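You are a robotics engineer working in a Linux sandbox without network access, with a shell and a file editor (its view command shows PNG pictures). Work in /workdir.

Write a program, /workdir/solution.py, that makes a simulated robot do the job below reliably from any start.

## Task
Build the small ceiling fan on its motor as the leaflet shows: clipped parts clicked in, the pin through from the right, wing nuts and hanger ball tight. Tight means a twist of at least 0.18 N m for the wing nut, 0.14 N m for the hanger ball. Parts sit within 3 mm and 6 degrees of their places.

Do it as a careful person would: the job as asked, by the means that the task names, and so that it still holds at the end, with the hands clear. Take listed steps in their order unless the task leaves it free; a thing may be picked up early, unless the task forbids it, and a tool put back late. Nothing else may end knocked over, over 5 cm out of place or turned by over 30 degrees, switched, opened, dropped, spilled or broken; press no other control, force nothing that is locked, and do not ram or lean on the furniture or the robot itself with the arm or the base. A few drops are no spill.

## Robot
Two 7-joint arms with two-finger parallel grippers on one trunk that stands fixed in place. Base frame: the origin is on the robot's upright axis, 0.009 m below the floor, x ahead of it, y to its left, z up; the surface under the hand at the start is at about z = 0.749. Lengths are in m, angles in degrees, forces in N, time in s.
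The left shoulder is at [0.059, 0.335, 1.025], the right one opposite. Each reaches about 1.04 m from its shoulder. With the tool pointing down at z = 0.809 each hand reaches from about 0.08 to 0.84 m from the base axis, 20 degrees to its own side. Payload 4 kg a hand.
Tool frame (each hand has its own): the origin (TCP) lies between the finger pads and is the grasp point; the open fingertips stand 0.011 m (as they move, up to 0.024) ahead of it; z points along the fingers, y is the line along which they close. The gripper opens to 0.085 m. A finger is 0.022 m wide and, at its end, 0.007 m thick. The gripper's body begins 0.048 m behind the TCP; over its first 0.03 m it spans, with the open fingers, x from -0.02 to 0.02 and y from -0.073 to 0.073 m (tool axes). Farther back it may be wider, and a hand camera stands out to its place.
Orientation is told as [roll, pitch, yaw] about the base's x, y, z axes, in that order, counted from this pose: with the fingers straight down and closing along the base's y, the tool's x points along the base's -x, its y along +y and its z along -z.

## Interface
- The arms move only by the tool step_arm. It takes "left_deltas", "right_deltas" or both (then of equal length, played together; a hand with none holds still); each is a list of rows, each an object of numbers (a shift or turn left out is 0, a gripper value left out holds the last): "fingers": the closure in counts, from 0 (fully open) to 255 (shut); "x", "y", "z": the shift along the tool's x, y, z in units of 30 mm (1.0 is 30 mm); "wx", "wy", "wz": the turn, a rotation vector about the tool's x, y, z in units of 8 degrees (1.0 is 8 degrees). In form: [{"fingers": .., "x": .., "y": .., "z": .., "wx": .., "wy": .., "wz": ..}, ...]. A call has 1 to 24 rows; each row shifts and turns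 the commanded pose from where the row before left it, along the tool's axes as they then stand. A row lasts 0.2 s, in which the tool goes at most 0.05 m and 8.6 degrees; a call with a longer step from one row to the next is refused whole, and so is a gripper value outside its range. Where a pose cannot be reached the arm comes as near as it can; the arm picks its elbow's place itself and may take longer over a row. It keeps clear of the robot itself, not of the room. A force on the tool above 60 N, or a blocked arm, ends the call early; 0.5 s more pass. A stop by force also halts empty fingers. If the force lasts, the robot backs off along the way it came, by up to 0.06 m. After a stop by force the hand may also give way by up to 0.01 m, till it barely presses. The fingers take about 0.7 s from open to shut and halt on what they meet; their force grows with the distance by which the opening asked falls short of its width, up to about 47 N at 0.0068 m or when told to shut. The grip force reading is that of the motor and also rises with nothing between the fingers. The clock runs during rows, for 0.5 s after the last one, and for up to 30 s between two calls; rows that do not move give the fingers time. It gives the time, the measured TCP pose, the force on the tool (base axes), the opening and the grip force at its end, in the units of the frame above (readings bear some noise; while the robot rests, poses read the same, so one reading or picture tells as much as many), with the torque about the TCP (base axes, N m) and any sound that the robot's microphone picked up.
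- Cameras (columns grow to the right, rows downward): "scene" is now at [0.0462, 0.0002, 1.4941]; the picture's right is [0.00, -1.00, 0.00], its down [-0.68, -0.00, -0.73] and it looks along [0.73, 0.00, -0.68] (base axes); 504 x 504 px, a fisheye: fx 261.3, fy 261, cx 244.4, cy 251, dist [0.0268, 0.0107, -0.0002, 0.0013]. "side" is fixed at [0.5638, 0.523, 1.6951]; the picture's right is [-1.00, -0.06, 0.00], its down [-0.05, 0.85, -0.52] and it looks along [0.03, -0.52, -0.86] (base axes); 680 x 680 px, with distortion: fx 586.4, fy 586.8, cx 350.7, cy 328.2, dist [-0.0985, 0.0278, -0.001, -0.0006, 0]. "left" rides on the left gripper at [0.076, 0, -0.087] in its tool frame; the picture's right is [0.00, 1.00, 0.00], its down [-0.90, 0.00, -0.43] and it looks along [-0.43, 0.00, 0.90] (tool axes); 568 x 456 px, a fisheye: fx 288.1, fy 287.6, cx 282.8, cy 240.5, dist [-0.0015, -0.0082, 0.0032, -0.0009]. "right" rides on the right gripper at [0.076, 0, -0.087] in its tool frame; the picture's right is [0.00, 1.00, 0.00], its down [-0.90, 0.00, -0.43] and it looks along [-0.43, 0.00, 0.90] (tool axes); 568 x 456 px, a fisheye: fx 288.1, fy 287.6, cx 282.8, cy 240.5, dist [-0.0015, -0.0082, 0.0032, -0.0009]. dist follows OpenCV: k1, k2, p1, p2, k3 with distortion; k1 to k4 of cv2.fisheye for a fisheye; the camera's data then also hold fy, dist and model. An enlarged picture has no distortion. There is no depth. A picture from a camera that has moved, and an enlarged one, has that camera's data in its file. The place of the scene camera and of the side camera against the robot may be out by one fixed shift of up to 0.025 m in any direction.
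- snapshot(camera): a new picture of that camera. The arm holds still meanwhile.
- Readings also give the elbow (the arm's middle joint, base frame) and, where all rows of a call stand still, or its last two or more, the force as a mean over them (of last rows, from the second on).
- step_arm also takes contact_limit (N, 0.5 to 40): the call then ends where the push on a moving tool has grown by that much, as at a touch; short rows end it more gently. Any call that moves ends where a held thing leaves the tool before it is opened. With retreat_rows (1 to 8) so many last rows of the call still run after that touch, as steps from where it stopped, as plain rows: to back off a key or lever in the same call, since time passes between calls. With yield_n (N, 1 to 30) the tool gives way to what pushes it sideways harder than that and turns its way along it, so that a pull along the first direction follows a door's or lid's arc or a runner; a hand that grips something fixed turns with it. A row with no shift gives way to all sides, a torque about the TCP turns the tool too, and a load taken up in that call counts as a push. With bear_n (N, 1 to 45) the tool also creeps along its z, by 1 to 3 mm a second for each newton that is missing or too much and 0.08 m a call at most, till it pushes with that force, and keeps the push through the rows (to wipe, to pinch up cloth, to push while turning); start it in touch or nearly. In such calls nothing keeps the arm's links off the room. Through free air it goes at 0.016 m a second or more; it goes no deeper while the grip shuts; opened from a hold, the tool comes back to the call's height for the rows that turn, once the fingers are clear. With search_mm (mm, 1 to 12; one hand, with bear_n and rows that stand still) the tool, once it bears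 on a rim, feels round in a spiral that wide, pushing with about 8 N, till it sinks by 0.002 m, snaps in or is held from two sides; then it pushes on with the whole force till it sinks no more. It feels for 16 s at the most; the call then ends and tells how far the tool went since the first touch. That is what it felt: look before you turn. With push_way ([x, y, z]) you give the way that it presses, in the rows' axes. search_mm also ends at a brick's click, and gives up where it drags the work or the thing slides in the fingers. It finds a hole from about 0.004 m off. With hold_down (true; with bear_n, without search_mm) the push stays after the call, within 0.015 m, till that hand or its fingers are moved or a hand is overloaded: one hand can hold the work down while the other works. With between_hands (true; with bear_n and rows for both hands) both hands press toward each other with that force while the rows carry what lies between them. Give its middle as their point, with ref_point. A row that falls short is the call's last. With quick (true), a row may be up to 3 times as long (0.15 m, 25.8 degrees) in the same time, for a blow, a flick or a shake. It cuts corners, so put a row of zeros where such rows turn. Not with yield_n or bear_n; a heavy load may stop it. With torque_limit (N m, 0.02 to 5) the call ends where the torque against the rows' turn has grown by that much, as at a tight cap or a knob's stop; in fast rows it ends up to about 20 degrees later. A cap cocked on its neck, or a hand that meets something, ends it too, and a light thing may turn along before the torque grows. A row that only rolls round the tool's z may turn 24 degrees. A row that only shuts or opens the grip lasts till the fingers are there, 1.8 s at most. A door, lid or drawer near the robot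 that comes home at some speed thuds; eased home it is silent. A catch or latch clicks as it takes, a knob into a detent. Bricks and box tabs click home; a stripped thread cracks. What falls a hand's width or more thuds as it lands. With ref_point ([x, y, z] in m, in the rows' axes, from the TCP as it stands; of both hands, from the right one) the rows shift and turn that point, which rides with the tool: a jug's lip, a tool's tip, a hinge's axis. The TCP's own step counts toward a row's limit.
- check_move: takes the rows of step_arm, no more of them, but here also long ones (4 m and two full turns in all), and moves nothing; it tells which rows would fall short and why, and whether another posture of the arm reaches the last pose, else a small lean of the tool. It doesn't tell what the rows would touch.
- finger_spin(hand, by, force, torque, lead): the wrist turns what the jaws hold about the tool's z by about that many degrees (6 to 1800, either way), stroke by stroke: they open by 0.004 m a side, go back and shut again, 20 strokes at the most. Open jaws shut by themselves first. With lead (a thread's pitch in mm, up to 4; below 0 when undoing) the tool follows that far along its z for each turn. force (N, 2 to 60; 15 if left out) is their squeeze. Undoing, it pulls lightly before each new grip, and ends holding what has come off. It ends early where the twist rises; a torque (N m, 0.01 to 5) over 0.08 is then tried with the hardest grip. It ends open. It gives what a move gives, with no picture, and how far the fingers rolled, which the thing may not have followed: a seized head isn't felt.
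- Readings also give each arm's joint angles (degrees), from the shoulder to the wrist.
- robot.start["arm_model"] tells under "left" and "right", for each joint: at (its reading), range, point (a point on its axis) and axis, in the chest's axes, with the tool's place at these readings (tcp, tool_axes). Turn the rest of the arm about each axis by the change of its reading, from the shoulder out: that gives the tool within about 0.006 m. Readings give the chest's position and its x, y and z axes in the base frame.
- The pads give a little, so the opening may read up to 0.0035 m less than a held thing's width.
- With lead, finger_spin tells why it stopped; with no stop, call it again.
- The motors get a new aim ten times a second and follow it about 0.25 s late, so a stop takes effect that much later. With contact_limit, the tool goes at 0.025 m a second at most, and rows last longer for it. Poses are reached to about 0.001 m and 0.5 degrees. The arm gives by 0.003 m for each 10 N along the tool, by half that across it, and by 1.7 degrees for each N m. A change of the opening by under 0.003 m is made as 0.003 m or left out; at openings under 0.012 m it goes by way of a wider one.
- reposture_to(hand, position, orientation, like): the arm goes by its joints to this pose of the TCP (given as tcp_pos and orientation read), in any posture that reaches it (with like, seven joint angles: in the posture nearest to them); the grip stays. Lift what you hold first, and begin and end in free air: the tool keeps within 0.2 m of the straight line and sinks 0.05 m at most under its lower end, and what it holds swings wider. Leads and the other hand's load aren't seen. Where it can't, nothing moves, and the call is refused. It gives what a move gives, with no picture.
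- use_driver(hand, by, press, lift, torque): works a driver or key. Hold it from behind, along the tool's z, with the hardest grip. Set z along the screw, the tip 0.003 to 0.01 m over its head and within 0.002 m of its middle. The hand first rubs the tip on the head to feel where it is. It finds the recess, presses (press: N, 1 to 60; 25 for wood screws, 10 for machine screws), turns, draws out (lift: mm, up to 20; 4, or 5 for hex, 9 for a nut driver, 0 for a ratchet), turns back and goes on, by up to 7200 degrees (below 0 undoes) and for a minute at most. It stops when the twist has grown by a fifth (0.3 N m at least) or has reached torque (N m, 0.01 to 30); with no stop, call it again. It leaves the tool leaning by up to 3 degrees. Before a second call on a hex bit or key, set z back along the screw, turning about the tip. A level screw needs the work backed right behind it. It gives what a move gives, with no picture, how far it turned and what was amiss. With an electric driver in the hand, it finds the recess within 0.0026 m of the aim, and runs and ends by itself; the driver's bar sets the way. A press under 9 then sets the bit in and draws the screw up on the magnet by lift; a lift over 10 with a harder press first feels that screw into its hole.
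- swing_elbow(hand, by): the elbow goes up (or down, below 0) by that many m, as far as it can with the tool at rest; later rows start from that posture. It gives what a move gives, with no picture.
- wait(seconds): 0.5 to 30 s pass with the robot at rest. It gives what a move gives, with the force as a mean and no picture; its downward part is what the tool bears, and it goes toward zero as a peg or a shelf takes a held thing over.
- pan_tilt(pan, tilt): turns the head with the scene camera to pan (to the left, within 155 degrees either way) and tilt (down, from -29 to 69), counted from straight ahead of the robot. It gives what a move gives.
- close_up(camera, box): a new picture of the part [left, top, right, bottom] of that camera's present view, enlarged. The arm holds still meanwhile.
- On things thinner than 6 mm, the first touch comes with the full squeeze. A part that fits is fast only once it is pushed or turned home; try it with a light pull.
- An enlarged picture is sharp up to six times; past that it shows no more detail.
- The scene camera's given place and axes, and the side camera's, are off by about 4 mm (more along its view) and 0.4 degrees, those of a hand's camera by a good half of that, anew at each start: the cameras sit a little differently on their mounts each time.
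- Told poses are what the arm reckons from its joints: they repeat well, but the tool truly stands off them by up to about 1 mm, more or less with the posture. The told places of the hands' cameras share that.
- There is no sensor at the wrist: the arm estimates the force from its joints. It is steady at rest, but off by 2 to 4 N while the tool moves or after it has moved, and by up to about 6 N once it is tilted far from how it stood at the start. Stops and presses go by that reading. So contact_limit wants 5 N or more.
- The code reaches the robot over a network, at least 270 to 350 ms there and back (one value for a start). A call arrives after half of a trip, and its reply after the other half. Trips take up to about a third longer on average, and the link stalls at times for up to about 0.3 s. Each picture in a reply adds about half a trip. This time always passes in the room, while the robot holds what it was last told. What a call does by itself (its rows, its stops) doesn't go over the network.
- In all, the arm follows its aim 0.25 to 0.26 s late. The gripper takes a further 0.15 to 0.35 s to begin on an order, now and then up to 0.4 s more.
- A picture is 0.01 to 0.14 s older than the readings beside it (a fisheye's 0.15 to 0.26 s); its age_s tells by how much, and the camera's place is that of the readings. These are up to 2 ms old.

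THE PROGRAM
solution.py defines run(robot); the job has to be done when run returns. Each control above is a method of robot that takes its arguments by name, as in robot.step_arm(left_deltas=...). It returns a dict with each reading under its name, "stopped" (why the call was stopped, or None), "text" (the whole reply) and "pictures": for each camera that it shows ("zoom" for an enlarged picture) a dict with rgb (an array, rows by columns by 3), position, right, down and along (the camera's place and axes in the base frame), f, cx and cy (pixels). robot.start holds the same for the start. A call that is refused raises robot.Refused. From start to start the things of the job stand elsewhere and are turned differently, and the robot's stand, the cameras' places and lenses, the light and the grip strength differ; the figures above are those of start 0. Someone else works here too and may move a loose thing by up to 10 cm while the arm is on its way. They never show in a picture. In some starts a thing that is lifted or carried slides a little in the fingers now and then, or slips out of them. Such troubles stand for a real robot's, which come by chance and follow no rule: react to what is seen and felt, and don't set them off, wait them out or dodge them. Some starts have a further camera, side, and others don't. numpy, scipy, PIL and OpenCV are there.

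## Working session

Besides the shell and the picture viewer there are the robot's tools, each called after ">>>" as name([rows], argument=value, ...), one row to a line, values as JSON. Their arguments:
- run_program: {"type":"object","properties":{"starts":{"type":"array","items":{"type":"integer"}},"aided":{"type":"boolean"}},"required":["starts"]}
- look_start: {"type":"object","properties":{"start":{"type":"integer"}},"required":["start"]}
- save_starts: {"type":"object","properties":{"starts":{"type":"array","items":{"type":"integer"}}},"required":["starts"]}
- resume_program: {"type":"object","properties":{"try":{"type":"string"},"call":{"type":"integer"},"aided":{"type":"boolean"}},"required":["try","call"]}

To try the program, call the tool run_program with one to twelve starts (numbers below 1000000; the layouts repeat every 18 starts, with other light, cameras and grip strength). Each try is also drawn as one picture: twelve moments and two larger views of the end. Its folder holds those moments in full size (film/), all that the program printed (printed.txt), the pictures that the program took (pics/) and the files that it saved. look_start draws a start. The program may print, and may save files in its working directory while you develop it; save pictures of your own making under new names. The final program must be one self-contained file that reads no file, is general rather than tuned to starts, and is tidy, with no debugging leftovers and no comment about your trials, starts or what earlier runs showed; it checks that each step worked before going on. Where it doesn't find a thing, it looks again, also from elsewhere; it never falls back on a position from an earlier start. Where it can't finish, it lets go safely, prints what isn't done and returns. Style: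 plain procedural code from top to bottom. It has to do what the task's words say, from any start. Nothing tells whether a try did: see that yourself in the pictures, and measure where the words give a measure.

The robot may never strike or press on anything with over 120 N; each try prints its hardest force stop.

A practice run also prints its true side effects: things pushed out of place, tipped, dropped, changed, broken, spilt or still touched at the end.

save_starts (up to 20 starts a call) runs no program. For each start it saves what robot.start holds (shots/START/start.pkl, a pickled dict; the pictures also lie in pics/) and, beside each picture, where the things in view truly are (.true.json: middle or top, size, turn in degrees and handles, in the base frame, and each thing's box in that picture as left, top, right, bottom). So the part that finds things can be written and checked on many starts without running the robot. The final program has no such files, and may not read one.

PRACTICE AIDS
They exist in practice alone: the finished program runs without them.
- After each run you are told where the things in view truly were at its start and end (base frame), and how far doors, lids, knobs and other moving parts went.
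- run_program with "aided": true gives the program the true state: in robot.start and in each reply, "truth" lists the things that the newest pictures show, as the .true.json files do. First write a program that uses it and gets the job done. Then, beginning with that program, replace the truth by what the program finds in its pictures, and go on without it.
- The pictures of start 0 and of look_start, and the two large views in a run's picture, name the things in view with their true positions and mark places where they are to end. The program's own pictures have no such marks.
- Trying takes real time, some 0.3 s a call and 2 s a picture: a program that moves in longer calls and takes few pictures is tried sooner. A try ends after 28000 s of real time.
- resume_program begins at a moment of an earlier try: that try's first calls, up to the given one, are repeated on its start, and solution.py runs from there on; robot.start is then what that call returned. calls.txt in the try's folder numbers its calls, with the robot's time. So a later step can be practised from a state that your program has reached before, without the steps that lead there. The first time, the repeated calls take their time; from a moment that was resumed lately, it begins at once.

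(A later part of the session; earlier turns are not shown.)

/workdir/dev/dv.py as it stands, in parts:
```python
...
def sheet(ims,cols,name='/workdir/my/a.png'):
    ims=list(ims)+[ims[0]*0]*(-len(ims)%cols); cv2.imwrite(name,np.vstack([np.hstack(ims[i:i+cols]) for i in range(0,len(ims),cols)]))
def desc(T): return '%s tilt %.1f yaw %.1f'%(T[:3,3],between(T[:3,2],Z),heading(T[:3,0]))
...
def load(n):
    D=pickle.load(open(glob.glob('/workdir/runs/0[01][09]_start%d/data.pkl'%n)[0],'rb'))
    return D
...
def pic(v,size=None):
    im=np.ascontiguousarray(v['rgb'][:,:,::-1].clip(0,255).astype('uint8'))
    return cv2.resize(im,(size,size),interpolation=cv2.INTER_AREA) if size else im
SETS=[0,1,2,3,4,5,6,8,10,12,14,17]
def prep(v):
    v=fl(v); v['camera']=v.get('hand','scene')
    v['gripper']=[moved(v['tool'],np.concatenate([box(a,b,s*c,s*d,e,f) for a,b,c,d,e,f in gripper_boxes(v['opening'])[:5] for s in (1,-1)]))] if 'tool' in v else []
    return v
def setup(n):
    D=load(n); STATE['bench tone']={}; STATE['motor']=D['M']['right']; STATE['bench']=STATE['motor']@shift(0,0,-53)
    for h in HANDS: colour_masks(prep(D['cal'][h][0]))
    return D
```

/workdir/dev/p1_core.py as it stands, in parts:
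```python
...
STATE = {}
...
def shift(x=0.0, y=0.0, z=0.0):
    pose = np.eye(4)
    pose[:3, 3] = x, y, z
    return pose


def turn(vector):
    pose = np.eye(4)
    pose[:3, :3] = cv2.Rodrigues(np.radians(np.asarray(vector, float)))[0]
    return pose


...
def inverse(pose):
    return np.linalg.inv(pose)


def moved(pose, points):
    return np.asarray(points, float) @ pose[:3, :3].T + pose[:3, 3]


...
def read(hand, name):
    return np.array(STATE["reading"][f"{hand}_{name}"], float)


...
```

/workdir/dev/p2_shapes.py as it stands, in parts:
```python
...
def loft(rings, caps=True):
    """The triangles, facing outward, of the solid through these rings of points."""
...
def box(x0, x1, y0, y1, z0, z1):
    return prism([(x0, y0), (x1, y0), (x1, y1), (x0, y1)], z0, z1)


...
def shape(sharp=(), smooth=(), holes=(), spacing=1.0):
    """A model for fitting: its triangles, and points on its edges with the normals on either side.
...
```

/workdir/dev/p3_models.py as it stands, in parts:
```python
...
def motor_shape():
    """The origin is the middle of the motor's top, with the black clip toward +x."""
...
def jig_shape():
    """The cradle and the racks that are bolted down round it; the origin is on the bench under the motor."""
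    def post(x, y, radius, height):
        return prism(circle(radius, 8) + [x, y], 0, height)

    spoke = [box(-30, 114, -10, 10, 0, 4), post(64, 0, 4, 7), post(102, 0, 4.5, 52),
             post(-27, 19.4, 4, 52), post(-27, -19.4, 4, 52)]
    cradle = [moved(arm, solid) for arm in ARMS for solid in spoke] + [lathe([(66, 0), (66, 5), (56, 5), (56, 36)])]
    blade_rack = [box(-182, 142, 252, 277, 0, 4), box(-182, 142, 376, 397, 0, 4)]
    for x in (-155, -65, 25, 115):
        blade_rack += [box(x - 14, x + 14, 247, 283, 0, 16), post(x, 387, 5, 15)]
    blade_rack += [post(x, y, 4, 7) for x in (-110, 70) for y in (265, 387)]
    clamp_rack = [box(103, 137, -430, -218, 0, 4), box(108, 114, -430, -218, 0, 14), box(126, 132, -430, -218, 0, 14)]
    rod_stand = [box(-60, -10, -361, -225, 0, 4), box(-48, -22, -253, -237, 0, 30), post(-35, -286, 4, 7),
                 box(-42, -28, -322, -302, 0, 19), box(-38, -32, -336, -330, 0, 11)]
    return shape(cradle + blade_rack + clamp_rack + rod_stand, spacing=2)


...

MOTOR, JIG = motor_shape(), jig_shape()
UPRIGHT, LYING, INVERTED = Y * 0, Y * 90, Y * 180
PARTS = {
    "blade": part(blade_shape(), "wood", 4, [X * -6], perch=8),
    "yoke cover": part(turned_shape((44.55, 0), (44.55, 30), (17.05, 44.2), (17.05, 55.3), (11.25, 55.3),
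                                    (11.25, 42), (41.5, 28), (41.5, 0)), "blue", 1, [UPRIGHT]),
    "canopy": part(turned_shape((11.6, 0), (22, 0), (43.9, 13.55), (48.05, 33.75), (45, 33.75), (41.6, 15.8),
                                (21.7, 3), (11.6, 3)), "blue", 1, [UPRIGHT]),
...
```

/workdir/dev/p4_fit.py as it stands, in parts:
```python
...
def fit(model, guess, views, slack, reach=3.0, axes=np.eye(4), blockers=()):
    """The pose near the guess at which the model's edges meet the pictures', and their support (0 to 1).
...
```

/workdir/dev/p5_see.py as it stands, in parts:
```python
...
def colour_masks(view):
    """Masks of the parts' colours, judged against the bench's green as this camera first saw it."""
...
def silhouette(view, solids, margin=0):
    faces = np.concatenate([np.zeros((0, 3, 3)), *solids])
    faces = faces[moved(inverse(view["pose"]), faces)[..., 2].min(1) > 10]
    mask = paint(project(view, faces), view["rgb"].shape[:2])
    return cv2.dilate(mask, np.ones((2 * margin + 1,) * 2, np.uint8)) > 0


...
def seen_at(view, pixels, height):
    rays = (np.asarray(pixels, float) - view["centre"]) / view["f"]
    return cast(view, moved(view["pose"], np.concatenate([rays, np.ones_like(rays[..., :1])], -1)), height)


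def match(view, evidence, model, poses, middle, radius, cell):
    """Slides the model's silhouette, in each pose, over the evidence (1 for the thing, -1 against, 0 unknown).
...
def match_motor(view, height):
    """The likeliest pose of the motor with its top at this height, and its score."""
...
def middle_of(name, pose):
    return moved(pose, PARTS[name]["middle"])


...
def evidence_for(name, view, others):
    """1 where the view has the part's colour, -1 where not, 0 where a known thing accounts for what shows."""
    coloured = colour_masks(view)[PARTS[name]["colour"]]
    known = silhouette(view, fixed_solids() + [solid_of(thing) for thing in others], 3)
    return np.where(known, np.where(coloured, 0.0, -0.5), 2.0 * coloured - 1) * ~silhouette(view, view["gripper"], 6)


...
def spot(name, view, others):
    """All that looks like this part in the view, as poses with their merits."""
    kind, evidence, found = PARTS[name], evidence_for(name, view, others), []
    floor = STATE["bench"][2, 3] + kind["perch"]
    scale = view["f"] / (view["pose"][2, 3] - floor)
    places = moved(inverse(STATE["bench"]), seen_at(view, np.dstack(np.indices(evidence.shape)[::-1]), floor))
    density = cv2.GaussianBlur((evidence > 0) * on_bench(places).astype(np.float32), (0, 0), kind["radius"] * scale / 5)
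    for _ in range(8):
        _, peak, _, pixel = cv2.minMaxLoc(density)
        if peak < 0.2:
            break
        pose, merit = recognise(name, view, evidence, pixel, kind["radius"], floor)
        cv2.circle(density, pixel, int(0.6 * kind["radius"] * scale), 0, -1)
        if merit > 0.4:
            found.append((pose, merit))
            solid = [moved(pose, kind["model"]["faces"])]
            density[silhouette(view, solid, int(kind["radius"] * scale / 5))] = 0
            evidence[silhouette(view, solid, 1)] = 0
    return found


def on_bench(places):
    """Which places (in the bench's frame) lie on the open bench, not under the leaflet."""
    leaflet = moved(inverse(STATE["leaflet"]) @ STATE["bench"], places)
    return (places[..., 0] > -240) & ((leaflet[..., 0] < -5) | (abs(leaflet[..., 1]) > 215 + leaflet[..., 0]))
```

View /workdir/my/a.png

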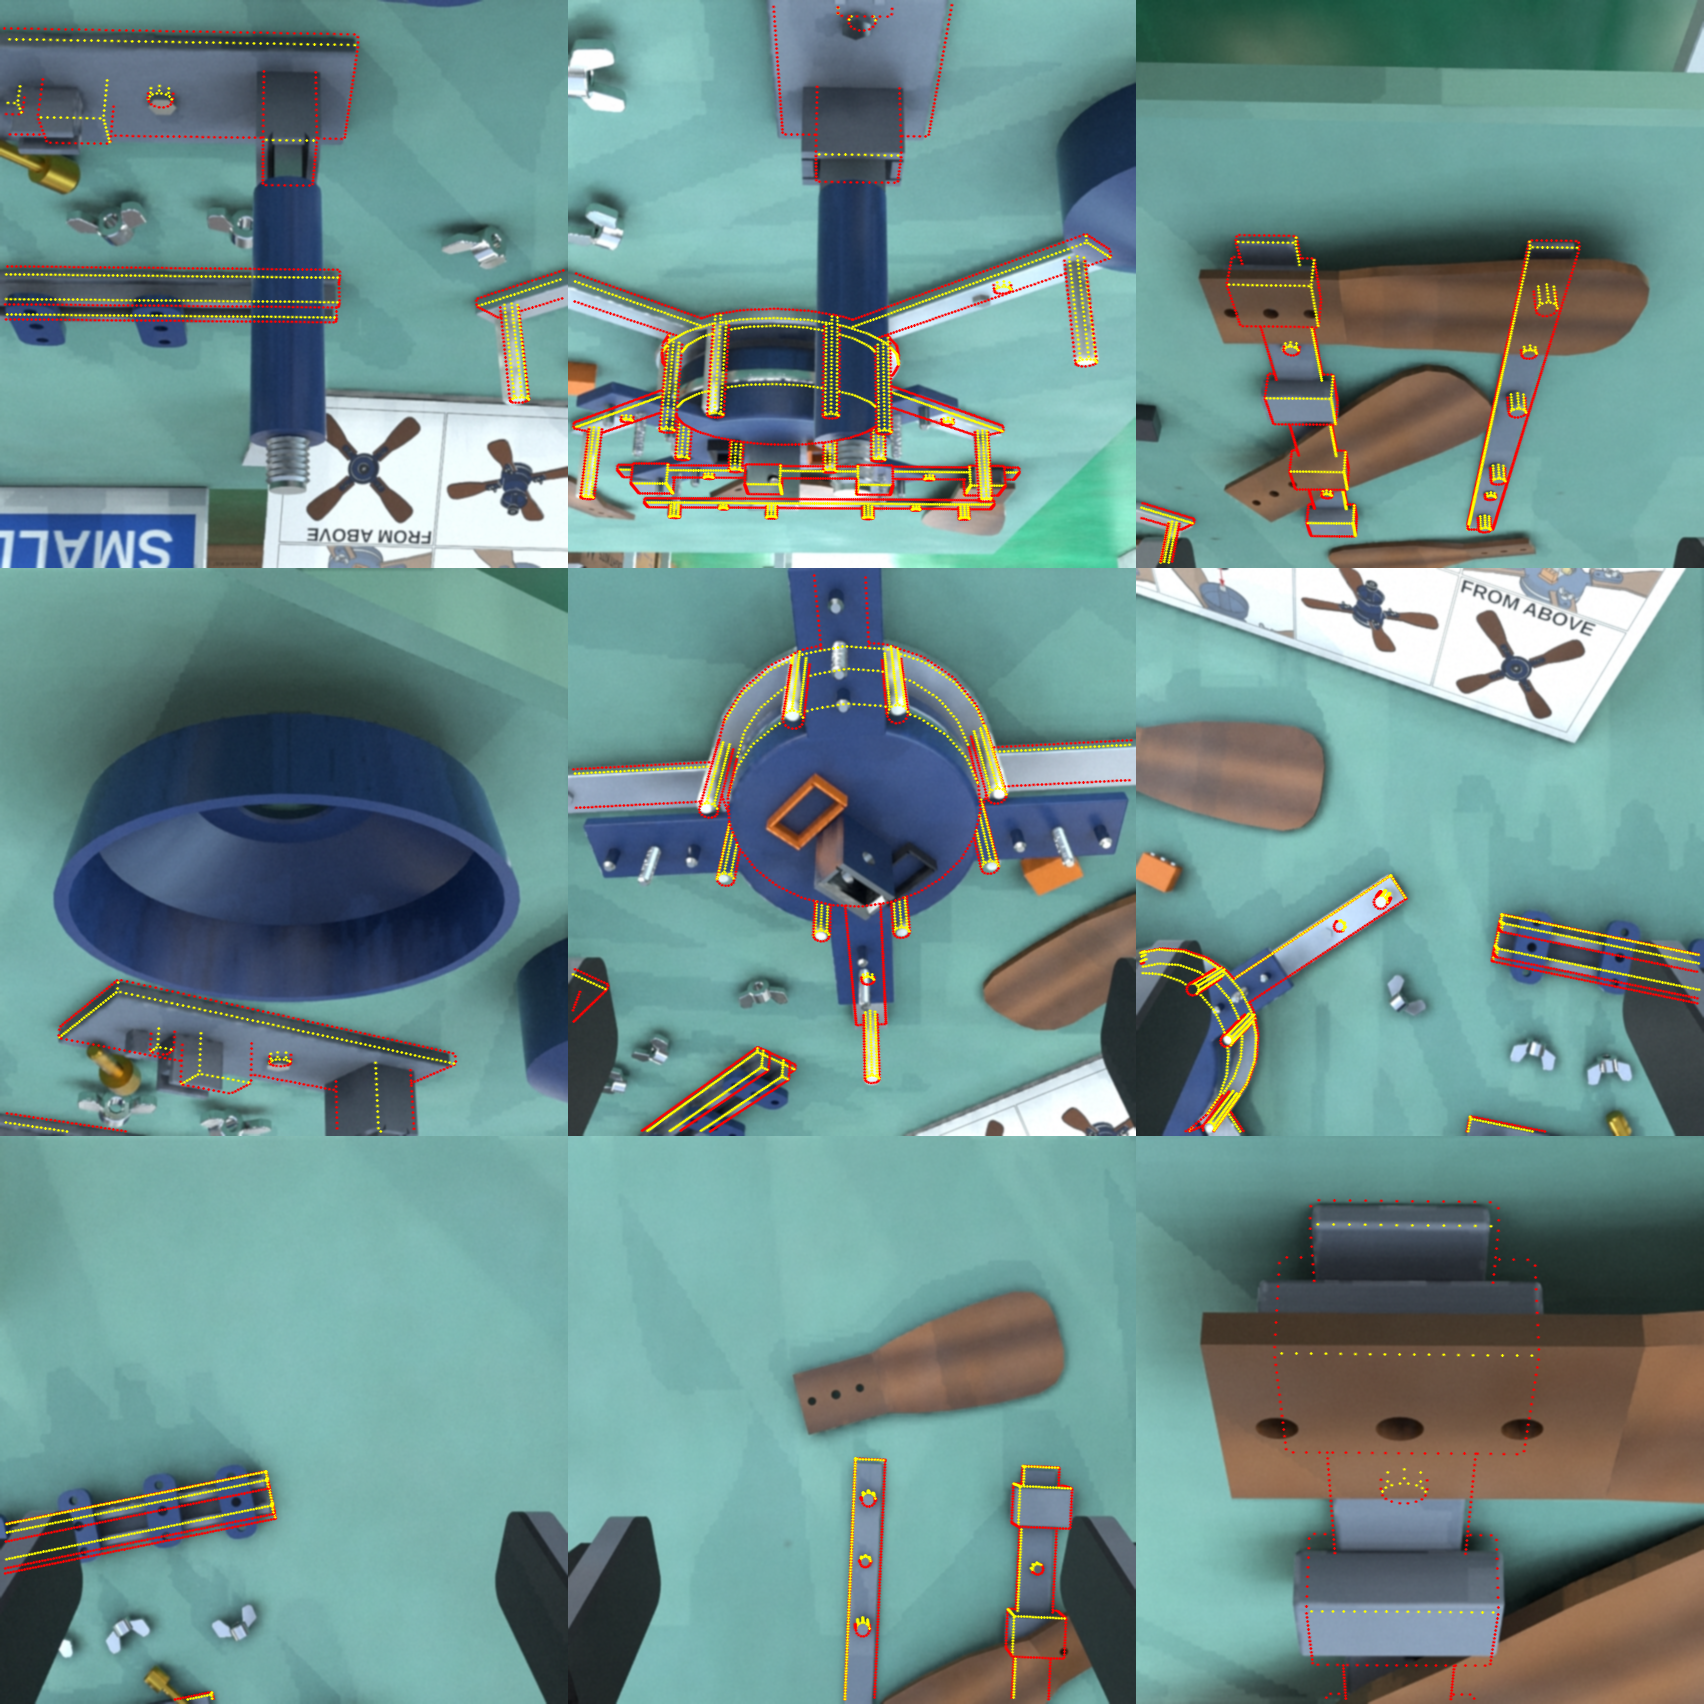

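```bash
cd /workdir/dev; sed -i 's/post(64, 0, 4, 7)/post(57, 0, 4, 8)/; s/19.4, 4, 52)/19.4, 4, 50)/g; s/box(x - 14, x + 14, 247, 283, 0, 16)/box(x - 12, x + 12, 245, 285, 0, 16)/; s/post(x, y, 4, 7)/post(x, y, 4, 8)/; s/post(-35, -286, 4, 7)/post(-35, -286, 4, 8)/; s/box(-48, -22, -253, -237, 0, 30)/box(-49, -21, -254, -236, 0, 30)/; s/box(-42, -28, -322, -302, 0, 19), box(-38, -32, -336, -330, 0, 11)/box(-43, -27, -324, -306, 0, 22), box(-38, -32, -341, -335, 0, 12)/' p3_models.py
cat > /tmp/a.py <<'E'
exec(open('/workdir/dev/dv.py').read())
D=load(11); v=prep(D['head'][0]); tab=min(t['centre'][2] for t in D['truth'] if t['name']=='blade clamp')*1000-17
P=seen_at(v,[(228,177),(422,175)],tab); print(P,np.linalg.norm(P[0]-P[1]))
for h in (150,200,225,250,275,300):
    Q=seen_at(v,[(224,25),(436,23)],tab+h); print(h,Q-P,np.linalg.norm(Q[0]-Q[1]))
ims=[]
for n in (0,1,8,10):
    D=load(n); STATE['bench tone']={}; v=prep(D['head'][-1]); m=colour_masks(v); ims+=[pic(v),np.dstack([m['white']*255]*3).astype('uint8')]
sheet(ims,4)
E
python3 /tmp/a.py
```

```text
[[ 920.15   53.26  744.  ]
 [ 927.26 -363.32  744.  ]] 416.63879164190604
150 [[386.42  16.83 150.  ]
 [390.5  -81.16 150.  ]] 514.6907457512166
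200 [[279.31  10.92 200.  ]
 [282.45 -43.55 200.  ]] 471.15405604125056
225 [[225.75   7.96 225.  ]
 [228.42 -24.74 225.  ]] 449.38571118626766
250 [[172.2    5.   250.  ]
 [174.39  -5.93 250.  ]] 427.6173663312847
275 [[118.64   2.05 275.  ]
 [120.36  12.87 275.  ]] 405.8490214763018
300 [[ 65.09  -0.91 300.  ]
 [ 66.33  31.68 300.  ]] 384.0806766213189
```

View /workdir/my/a.png

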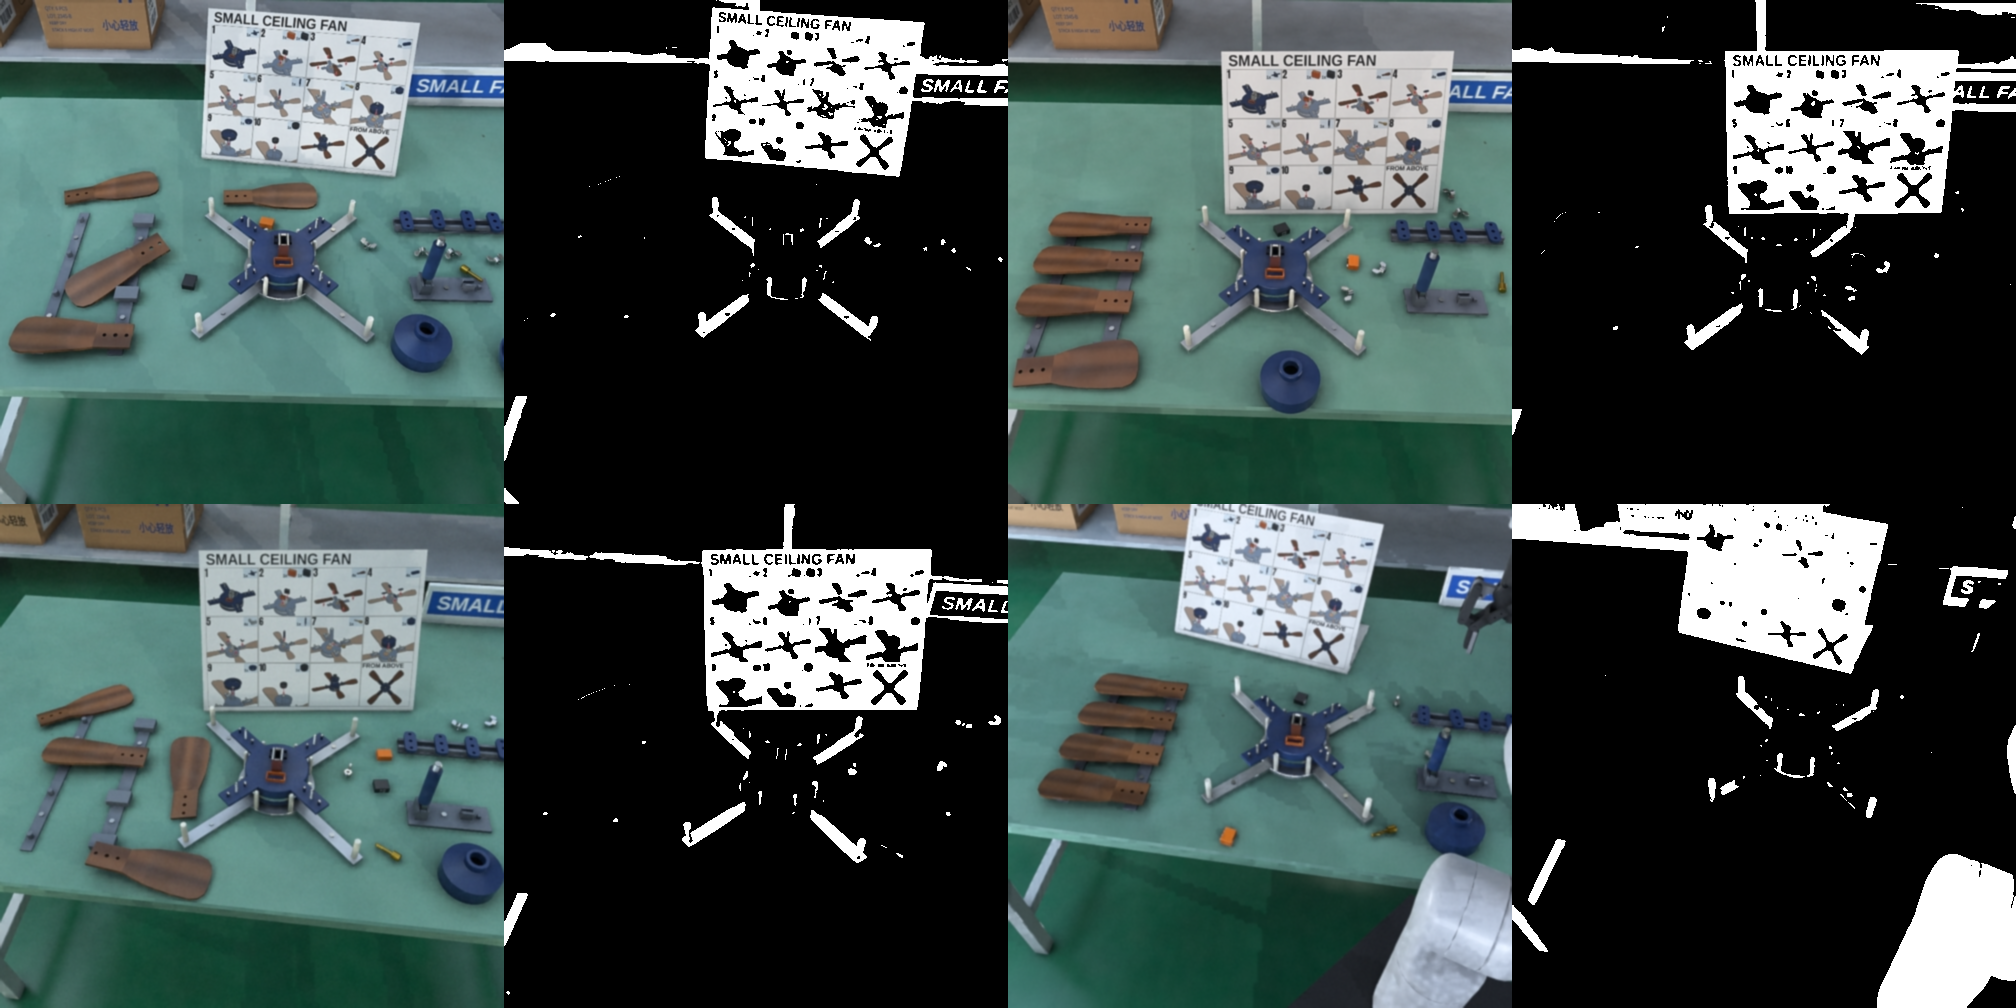

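```bash
cd /workdir/dev; python3 - <<'E'
s=open('p3_models.py').read()
s=s.replace("MOTOR, JIG = motor_shape(), jig_shape()\n","MOTOR, JIG = motor_shape(), jig_shape()\nLEAFLET = shape([loft([[(0, y, 0), (220, y, 0), (150, y, 260)] for y in (-210, 210)])], spacing=6)\n")
open('p3_models.py','w').write(s)
E
cat >> p5_see.py <<'E'


def match_leaflet(view):
    """The pose of the leaflet's board, from the head's picture in which the motor was found."""
    motor, _ = match_motor(view, STATE["motor"][2, 3])
    view = view | {"pose": shift(*STATE["motor"][:3, 3] - motor[:3, 3]) @ view["pose"]}
    evidence = 2.0 * ndimage.binary_fill_holes(colour_masks(view)["white"]) - 1
    poses = [STATE["bench"] @ shift(250) @ turn(Z * yaw) for yaw in range(-30, 31, 3)]
    pose, _ = max(match(view, evidence, LEAFLET, poses, poses[0][:3, 3], 300, 6), key=second)
    return fit(LEAFLET, pose, [view], [15, 15, 0.1, 0.1, 0.1, 4], 15)[0]


def overlap(a, b):
    """Whether two things are so near that they must be one and the same."""
    reach = max(np.sort(np.ptp(PARTS[thing["name"]]["model"]["points"], axis=0))[1] for thing in (a, b))
    return np.linalg.norm(middle_of(a["name"], a["pose"])[:2] - middle_of(b["name"], b["pose"])[:2]) < 0.5 * reach + 4


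def take_stock(views, known):
    """The things in the views that are not yet among the known ones, the likeliest first."""
    things = list(known)
    for colour in dict.fromkeys(kind["colour"] for kind in PARTS.values()):
        wanted = [name for name in PARTS if PARTS[name]["colour"] == colour and missing(name, things)]
        seen = [{"name": name, "pose": pose, "merit": merit}
                for name in wanted for view in views for pose, merit in spot(name, view, things)]
        for thing in sorted(seen, key=lambda thing: -thing["merit"]):
            if not any(overlap(thing, rival) for rival in things if PARTS[rival["name"]]["colour"] == colour):
                if missing(thing["name"], things):
                    things.append(thing)
                else:
                    print("   spare", thing["name"], round(thing["merit"], 2), middle_of(thing["name"], thing["pose"]).round())
    return things[len(known):]


def missing(name, things):
    return PARTS[name]["count"] - sum(thing["name"] == name for thing in things)
E
cat >> dv.py <<'E'
TN={'small blade':'blade','blade clamp':'clamp','short downrod':'downrod','clevis pin':'pin','yoke cover':'yoke cover','ceiling canopy':'canopy','wing nut':'wing nut'}
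def check(things,truth):
    out=[]
    for t in things:
        c=[1000*np.array(q['centre'])-middle_of(t['name'],t['pose']) for q in truth if TN.get(q['name'])==t['name']]
        e=min(np.linalg.norm(x[:2]) for x in c) if c else -1
        out.append('%s %.2f/%.0f%s'%(t['name'].split()[-1],t['merit'],e,'!!!' if e>10 else ''))
    print(len(things),' '.join(out))
E
cat > t_survey.py <<'E'
exec(open('/workdir/dev/dv.py').read())
for n in (map(int,sys.argv[1:]) if sys.argv[1:] else SETS):
    D=setup(n); t=time.time(); STATE['leaflet']=match_leaflet(prep(D['head'][-1])); print(n,'leaflet',desc(inverse(STATE['bench'])@STATE['leaflet']))
    th=take_stock([prep(v) for v in D['survey']],[]); check(th,D['truth']); print('%.0fs'%(time.time()-t))
    pickle.dump((th,STATE['leaflet']),open('/workdir/my/things%d.pkl'%n,'wb'))
E
export OMP_NUM_THREADS=1 OPENBLAS_NUM_THREADS=1; python3 t_survey.py 0 1 2 > /tmp/o1 & python3 t_survey.py 3 4 10 > /tmp/o2; wait; cat /tmp/o1 /tmp/o2
```

```text
0 leaflet [300.02 -36.55   0.86] tilt 0.9 yaw -7.0
   spare capacitor 0.69 [ 411. -349.  756.]
   spare capacitor 0.66 [ 412. -313.  756.]
   spare capacitor 0.48 [ 501. -267.  761.]
   spare wing nut 0.73 [ 942. -294.  757.]
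   spare wing nut 0.64 [ 939. -273.  756.]
   spare wing nut 0.58 [ 415. -365.  758.]
   spare wing nut 0.58 [ 409. -323.  757.]
   spare wing nut 0.56 [ 414. -303.  755.]
   spare wing nut 0.52 [ 658. -331.  759.]
   spare wing nut 0.51 [ 411. -340.  757.]
18 blade 1.22/1 blade 1.21/1 blade 1.08/1 blade 1.07/2 canopy 1.10/0 cover 1.01/1 clamp 0.78/1 clamp 0.75/1 clamp 0.73/2 clamp 0.61/2 ball 1.07/-1 capacitor 0.96/-1 block 1.17/-1 pin 0.89/2 nut 1.05/2 nut 1.01/3 nut 0.99/2 nut 0.98/0
12s
1 leaflet [ 181.55 -126.38   -0.11] tilt 0.6 yaw 2.6
   spare wing nut 0.75 [ 813. -259.  755.]
   spare wing nut 0.73 [ 814. -312.  756.]
   spare wing nut 0.73 [ 820. -295.  755.]
   spare wing nut 0.7 [ 817. -349.  752.]
   spare wing nut 0.7 [ 813. -342.  755.]
   spare wing nut 0.68 [ 813. -301.  755.]
   spare wing nut 0.63 [ 825. -320.  754.]
   spare wing nut 0.61 [840.  49. 755.]
   spare wing nut 0.45 [ 822. -293.  755.]
18 blade 0.98/1 blade 0.93/1 blade 0.90/1 blade 0.79/1 canopy 1.05/1 cover 0.79/0 clamp 0.67/1 clamp 0.67/0 clamp 0.62/1 clamp 0.51/1 ball 0.92/-1 capacitor 0.87/-1 block 1.20/-1 pin 1.10/1 nut 1.25/1 nut 1.18/0 nut 1.08/1 nut 0.85/301!!!
15s
2 leaflet [258.02   4.89   0.19] tilt 0.1 yaw -8.5
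   spare blade 0.48 [683. 261. 756.]
   spare wing nut 0.44 [ 611. -212.  752.]
18 blade 1.18/1 blade 1.17/2 blade 1.07/1 blade 1.02/1 canopy 1.08/1 cover 1.00/1 clamp 0.72/0 clamp 0.68/1 clamp 0.66/1 clamp 0.59/1 capacitor 1.01/-1 ball 0.95/-1 block 1.24/-1 pin 0.98/1 nut 1.00/0 nut 0.99/1 nut 0.97/2 nut 0.97/3
15s
3 leaflet [291.41  47.93   0.44] tilt 0.7 yaw 4.5
   spare capacitor 0.4 [ 510. -423.  758.]
   spare wing nut 0.47 [ 634. -428.  759.]
18 blade 1.06/0 blade 0.98/1 blade 0.93/0 blade 0.92/2 canopy 1.13/1 cover 0.99/0 clamp 0.75/1 clamp 0.75/1 clamp 0.72/1 clamp 0.67/1 ball 1.01/-1 capacitor 0.89/-1 block 1.23/-1 pin 1.05/0 nut 1.09/1 nut 1.04/2 nut 1.03/1 nut 0.72/0
13s
4 leaflet [302.29  75.08   0.45] tilt 0.5 yaw -15.1
   spare capacitor 0.43 [ 488. -226.  752.]
   spare wing nut 0.8 [908. -48. 747.]
   spare wing nut 0.77 [898. -79. 747.]
   spare wing nut 0.72 [ 900. -103.  749.]
   spare wing nut 0.44 [ 641. -271.  752.]
17 blade 1.14/1 blade 1.06/1 blade 1.01/1 blade 0.84/2 canopy 1.04/0 cover 0.97/0 clamp 0.64/1 clamp 0.64/1 clamp 0.63/1 clamp 0.58/1 capacitor 0.96/-1 ball 0.91/-1 block 1.07/-1 nut 1.11/0 nut 1.06/1 nut 0.90/1 nut 0.90/1
13s
10 leaflet [291.4  116.56   0.43] tilt 0.3 yaw -12.4
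   spare capacitor 0.49 [ 170. -606.  756.]
   spare wing nut 0.75 [ 656. -729.  753.]
   spare wing nut 0.75 [ 687. -713.  753.]
   spare wing nut 0.74 [ 602. -769.  751.]
   spare wing nut 0.69 [ 454. -767.  752.]
   spare wing nut 0.67 [ 647. -741.  750.]
   spare wing nut 0.64 [ 212. -800.  751.]
   spare wing nut 0.56 [ 214. -804.  751.]
18 blade 0.99/2 blade 0.96/1 blade 0.90/1 blade 0.82/1 canopy 0.97/0 cover 0.79/1 clamp 0.67/1 clamp 0.65/1 clamp 0.65/1 clamp 0.56/1 ball 0.96/-1 capacitor 0.88/-1 block 1.25/-1 pin 1.13/0 nut 1.05/1 nut 0.80/2 nut 0.77/164!!! nut 0.76/261!!!
15s
```

```bash
cd /workdir/dev; python3 - <<'E'
s=open('p5_see.py').read()
a=s.index('def on_bench'); b=s.index('def match_leaflet'); s=s[:a]+s[b:]
s=s.replace('''    places = moved(inverse(STATE["bench"]), seen_at(view, np.dstack(np.indices(evidence.shape)[::-1]), floor))
''','').replace("(evidence > 0) * on_bench(places).astype(np.float32)","(evidence > 0).astype(np.float32)")
s=s.replace('''    return np.where(known, np.where(coloured, 0.0, -0.5), 2.0 * coloured - 1) * ~silhouette(view, view["gripper"], 6)''',
'''    beyond = [moved(STATE["leaflet"] @ shift(-6), LEAFLET["faces"] * 1.03),
              *(moved(STATE["bench"], box(-400, -236, y, y + 100, -1, 0)) for y in range(-800, 800, 100))]
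    evidence = np.where(known, np.where(coloured, 0.0, -0.5), 2.0 * coloured - 1)
    return evidence * ~silhouette(view, view["gripper"] + beyond, 4)''')
open('p5_see.py','w').write(s)
s=open('t_survey.py').read()
s=s.replace("    th=take","    STATE['leaflet']=fit(LEAFLET,STATE['leaflet']@shift(-10),[prep(v) for v in D['survey']],[15,15,.01,.01,.01,3],20)[0]; print(desc(inverse(STATE['bench'])@STATE['leaflet']))\n    th=take")
open('t_survey.py','w').write(s)
E
sed -i 's/\[15, 15, 0.1, 0.1, 0.1, 4\]/[15, 15, 0.01, 0.01, 0.01, 4]/' p5_see.py
export OMP_NUM_THREADS=1 OPENBLAS_NUM_THREADS=1; python3 t_survey.py 0 1 5 6 8 > /tmp/o1 & python3 t_survey.py 4 10 12 14 17 > /tmp/o2; wait; cat /tmp/o1 /tmp/o2
```

```text
0 leaflet [300.63 -36.62   0.21] tilt 0.0 yaw -7.1
[295.64 -36.61   0.22] tilt 0.0 yaw -7.5
   spare capacitor 0.48 [ 501. -267.  761.]
   spare wing nut 0.52 [ 658. -331.  759.]
18 blade 1.22/1 blade 1.21/1 blade 1.08/1 blade 1.07/2 canopy 1.06/0 cover 1.01/1 clamp 0.78/1 clamp 0.75/1 clamp 0.73/2 clamp 0.62/2 ball 1.07/-1 capacitor 0.96/-1 block 1.17/-1 pin 0.89/2 nut 1.05/2 nut 1.01/3 nut 0.99/2 nut 0.98/0
11s
1 leaflet [ 181.19 -125.89   -0.08] tilt 0.0 yaw 3.2
[ 174.78 -109.72   -0.07] tilt 0.0 yaw 2.0
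   spare capacitor 0.4 [424. -33. 758.]
18 blade 0.98/1 blade 0.93/1 blade 0.90/1 blade 0.80/1 canopy 1.05/1 cover 0.77/0 clamp 0.67/1 clamp 0.67/0 clamp 0.62/1 clamp 0.51/1 ball 0.92/-1 capacitor 0.87/-1 block 1.20/-1 pin 1.10/1 nut 1.25/1 nut 1.18/0 nut 1.12/1 nut 1.08/1
13s
5 leaflet [253.02  60.39  -0.06] tilt 0.0 yaw 3.0
[252.05  63.51  -0.05] tilt 0.0 yaw 0.3
   spare capacitor 0.47 [ 494. -233.  748.]
   spare wing nut 0.54 [ 657. -333.  748.]
18 blade 1.12/1 blade 1.06/0 blade 1.03/0 blade 0.98/1 cover 1.03/1 canopy 0.97/2 clamp 0.73/1 clamp 0.69/0 clamp 0.68/1 clamp 0.53/1 ball 1.15/-1 capacitor 1.00/-1 block 1.22/-1 pin 0.67/3 nut 1.13/1 nut 1.06/1 nut 1.04/3 nut 0.97/1
10s
6 leaflet [289.2  -62.41  -0.02] tilt 0.0 yaw -7.8
[288.46 -62.98  -0.02] tilt 0.0 yaw -7.7
   spare capacitor 0.47 [ 478. -183.  744.]
   spare wing nut 0.52 [ 649. -249.  740.]
18 blade 1.20/0 blade 1.03/0 blade 1.00/1 blade 0.95/2 canopy 1.11/0 cover 1.02/1 clamp 0.75/1 clamp 0.72/1 clamp 0.72/2 clamp 0.61/1 capacitor 1.04/-1 ball 1.00/-1 block 1.22/-1 pin 1.14/1 nut 1.13/1 nut 1.08/1 nut 1.07/2 nut 0.97/2
10s
8 leaflet [203.95 -46.69   0.03] tilt 0.0 yaw 6.5
[198.82 -46.73   0.03] tilt 0.0 yaw 6.7
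   spare capacitor 0.54 [ 460. -329.  756.]
   spare wing nut 0.47 [ 607. -340.  755.]
18 blade 1.14/1 blade 1.09/1 blade 1.05/1 blade 0.93/1 canopy 1.12/0 cover 0.94/0 clamp 0.73/1 clamp 0.70/2 clamp 0.68/2 clamp 0.62/1 capacitor 1.01/-1 ball 1.01/-1 block 1.23/-1 pin 1.06/1 nut 1.17/1 nut 1.14/1 nut 0.93/0 nut 0.67/5
11s
4 leaflet [302.94  74.99  -0.09] tilt 0.0 yaw -14.9
[298.96  76.72  -0.09] tilt 0.0 yaw -16.0
   spare capacitor 0.43 [ 488. -226.  752.]
   spare wing nut 0.44 [ 641. -271.  752.]
17 blade 1.14/1 blade 1.06/1 blade 1.01/1 blade 0.84/2 canopy 1.04/0 cover 0.97/0 clamp 0.64/1 clamp 0.64/1 clamp 0.63/1 clamp 0.58/1 capacitor 0.96/-1 ball 0.91/-1 block 0.94/-1 nut 1.11/0 nut 1.06/1 nut 0.90/1 nut 0.90/1
11s
10 leaflet [291.83 116.63   0.08] tilt 0.0 yaw -12.3
[288.04 119.27   0.08] tilt 0.0 yaw -13.7
   spare capacitor 0.48 [ 170. -606.  756.]
18 blade 0.99/2 blade 0.96/1 blade 0.90/1 blade 0.82/1 canopy 0.97/0 cover 0.80/1 clamp 0.67/1 clamp 0.65/1 clamp 0.65/1 clamp 0.56/1 ball 0.96/-1 capacitor 0.88/-1 block 1.25/-1 pin 1.13/0 nut 1.05/1 nut 0.80/2 nut 0.69/0 nut 0.64/2
13s
12 leaflet [285.48 -64.3    0.01] tilt 0.0 yaw -0.3
[279.73 -63.56   0.  ] tilt 0.0 yaw -1.1
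   spare capacitor 0.47 [ 476. -195.  762.]
   spare wing nut 0.47 [ 642. -248.  759.]
18 blade 1.17/1 blade 1.15/2 blade 1.06/1 blade 1.02/0 canopy 1.05/1 cover 0.98/0 clamp 0.72/1 clamp 0.69/1 clamp 0.68/2 clamp 0.61/1 ball 0.98/-1 capacitor 0.83/-1 block 1.22/-1 pin 0.90/1 nut 1.07/3 nut 1.00/1 nut 0.92/2 nut 0.90/1
11s
14 leaflet [277.05 -35.99  -0.03] tilt 0.0 yaw 10.7
[269.86 -37.79  -0.04] tilt 0.0 yaw 12.8
   spare capacitor 0.47 [ 452. -170.  754.]
   spare wing nut 0.42 [ 642. -329.  754.]
18 blade 1.20/1 blade 1.12/0 blade 1.07/1 blade 1.05/0 canopy 1.08/1 cover 0.96/1 clamp 0.75/2 clamp 0.73/1 clamp 0.72/1 clamp 0.55/1 ball 0.97/-1 capacitor 0.95/-1 block 1.24/-1 pin 1.13/1 nut 1.10/1 nut 1.08/1 nut 1.05/0 nut 1.04/2
10s
17 leaflet [288.96  64.15   0.01] tilt 0.0 yaw -10.4
[289.02  65.65   0.02] tilt 0.0 yaw -11.7
   spare wing nut 0.42 [ 602. -356.  742.]
18 blade 1.19/0 blade 1.07/1 blade 1.02/0 blade 1.00/1 canopy 1.02/2 cover 0.93/2 clamp 0.64/2 clamp 0.59/2 clamp 0.59/2 clamp 0.45/1 ball 0.94/-1 capacitor 0.94/-1 block 1.24/-1 pin 0.57/3 nut 1.07/1 nut 1.07/1 nut 1.06/2 nut 1.05/1
10s
```

```bash
cd /workdir; head -12 runs/009_start0/calls.txt | cut -c1-220; tail -2 runs/009_start0/calls.txt | cut -c1-200; python3 - <<'E'
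import pickle
s=pickle.load(open('shots/0/start.pkl','rb')); print(s['arm_model']['right']['range'], s['arm_model']['left']['range'])
E
```

```text
1 5.5 s step_arm
2 7.8 s step_arm
3 13.7 s step_arm
4 15.9 s step_arm
5 17.3 s pan_tilt
6 17.7 s close_up
7 22.4 s step_arm
8 23.7 s wait
9 24.1 s close_up
10 29.3 s step_arm
11 30.6 s wait
12 30.9 s close_up
97 203.1 s close_up
98 207.2 s step_arm
[[-175.0, 175.0], [-126.0, 126.0], [-175.0, 175.0], [2.0, 145.0], [-175.0, 175.0], [-117.0, 117.0], [-175.0, 175.0]] [[-175.0, 175.0], [-126.0, 126.0], [-175.0, 175.0], [2.0, 145.0], [-175.0, 175.0], [-117.0, 117.0], [-175.0, 175.0]]
```

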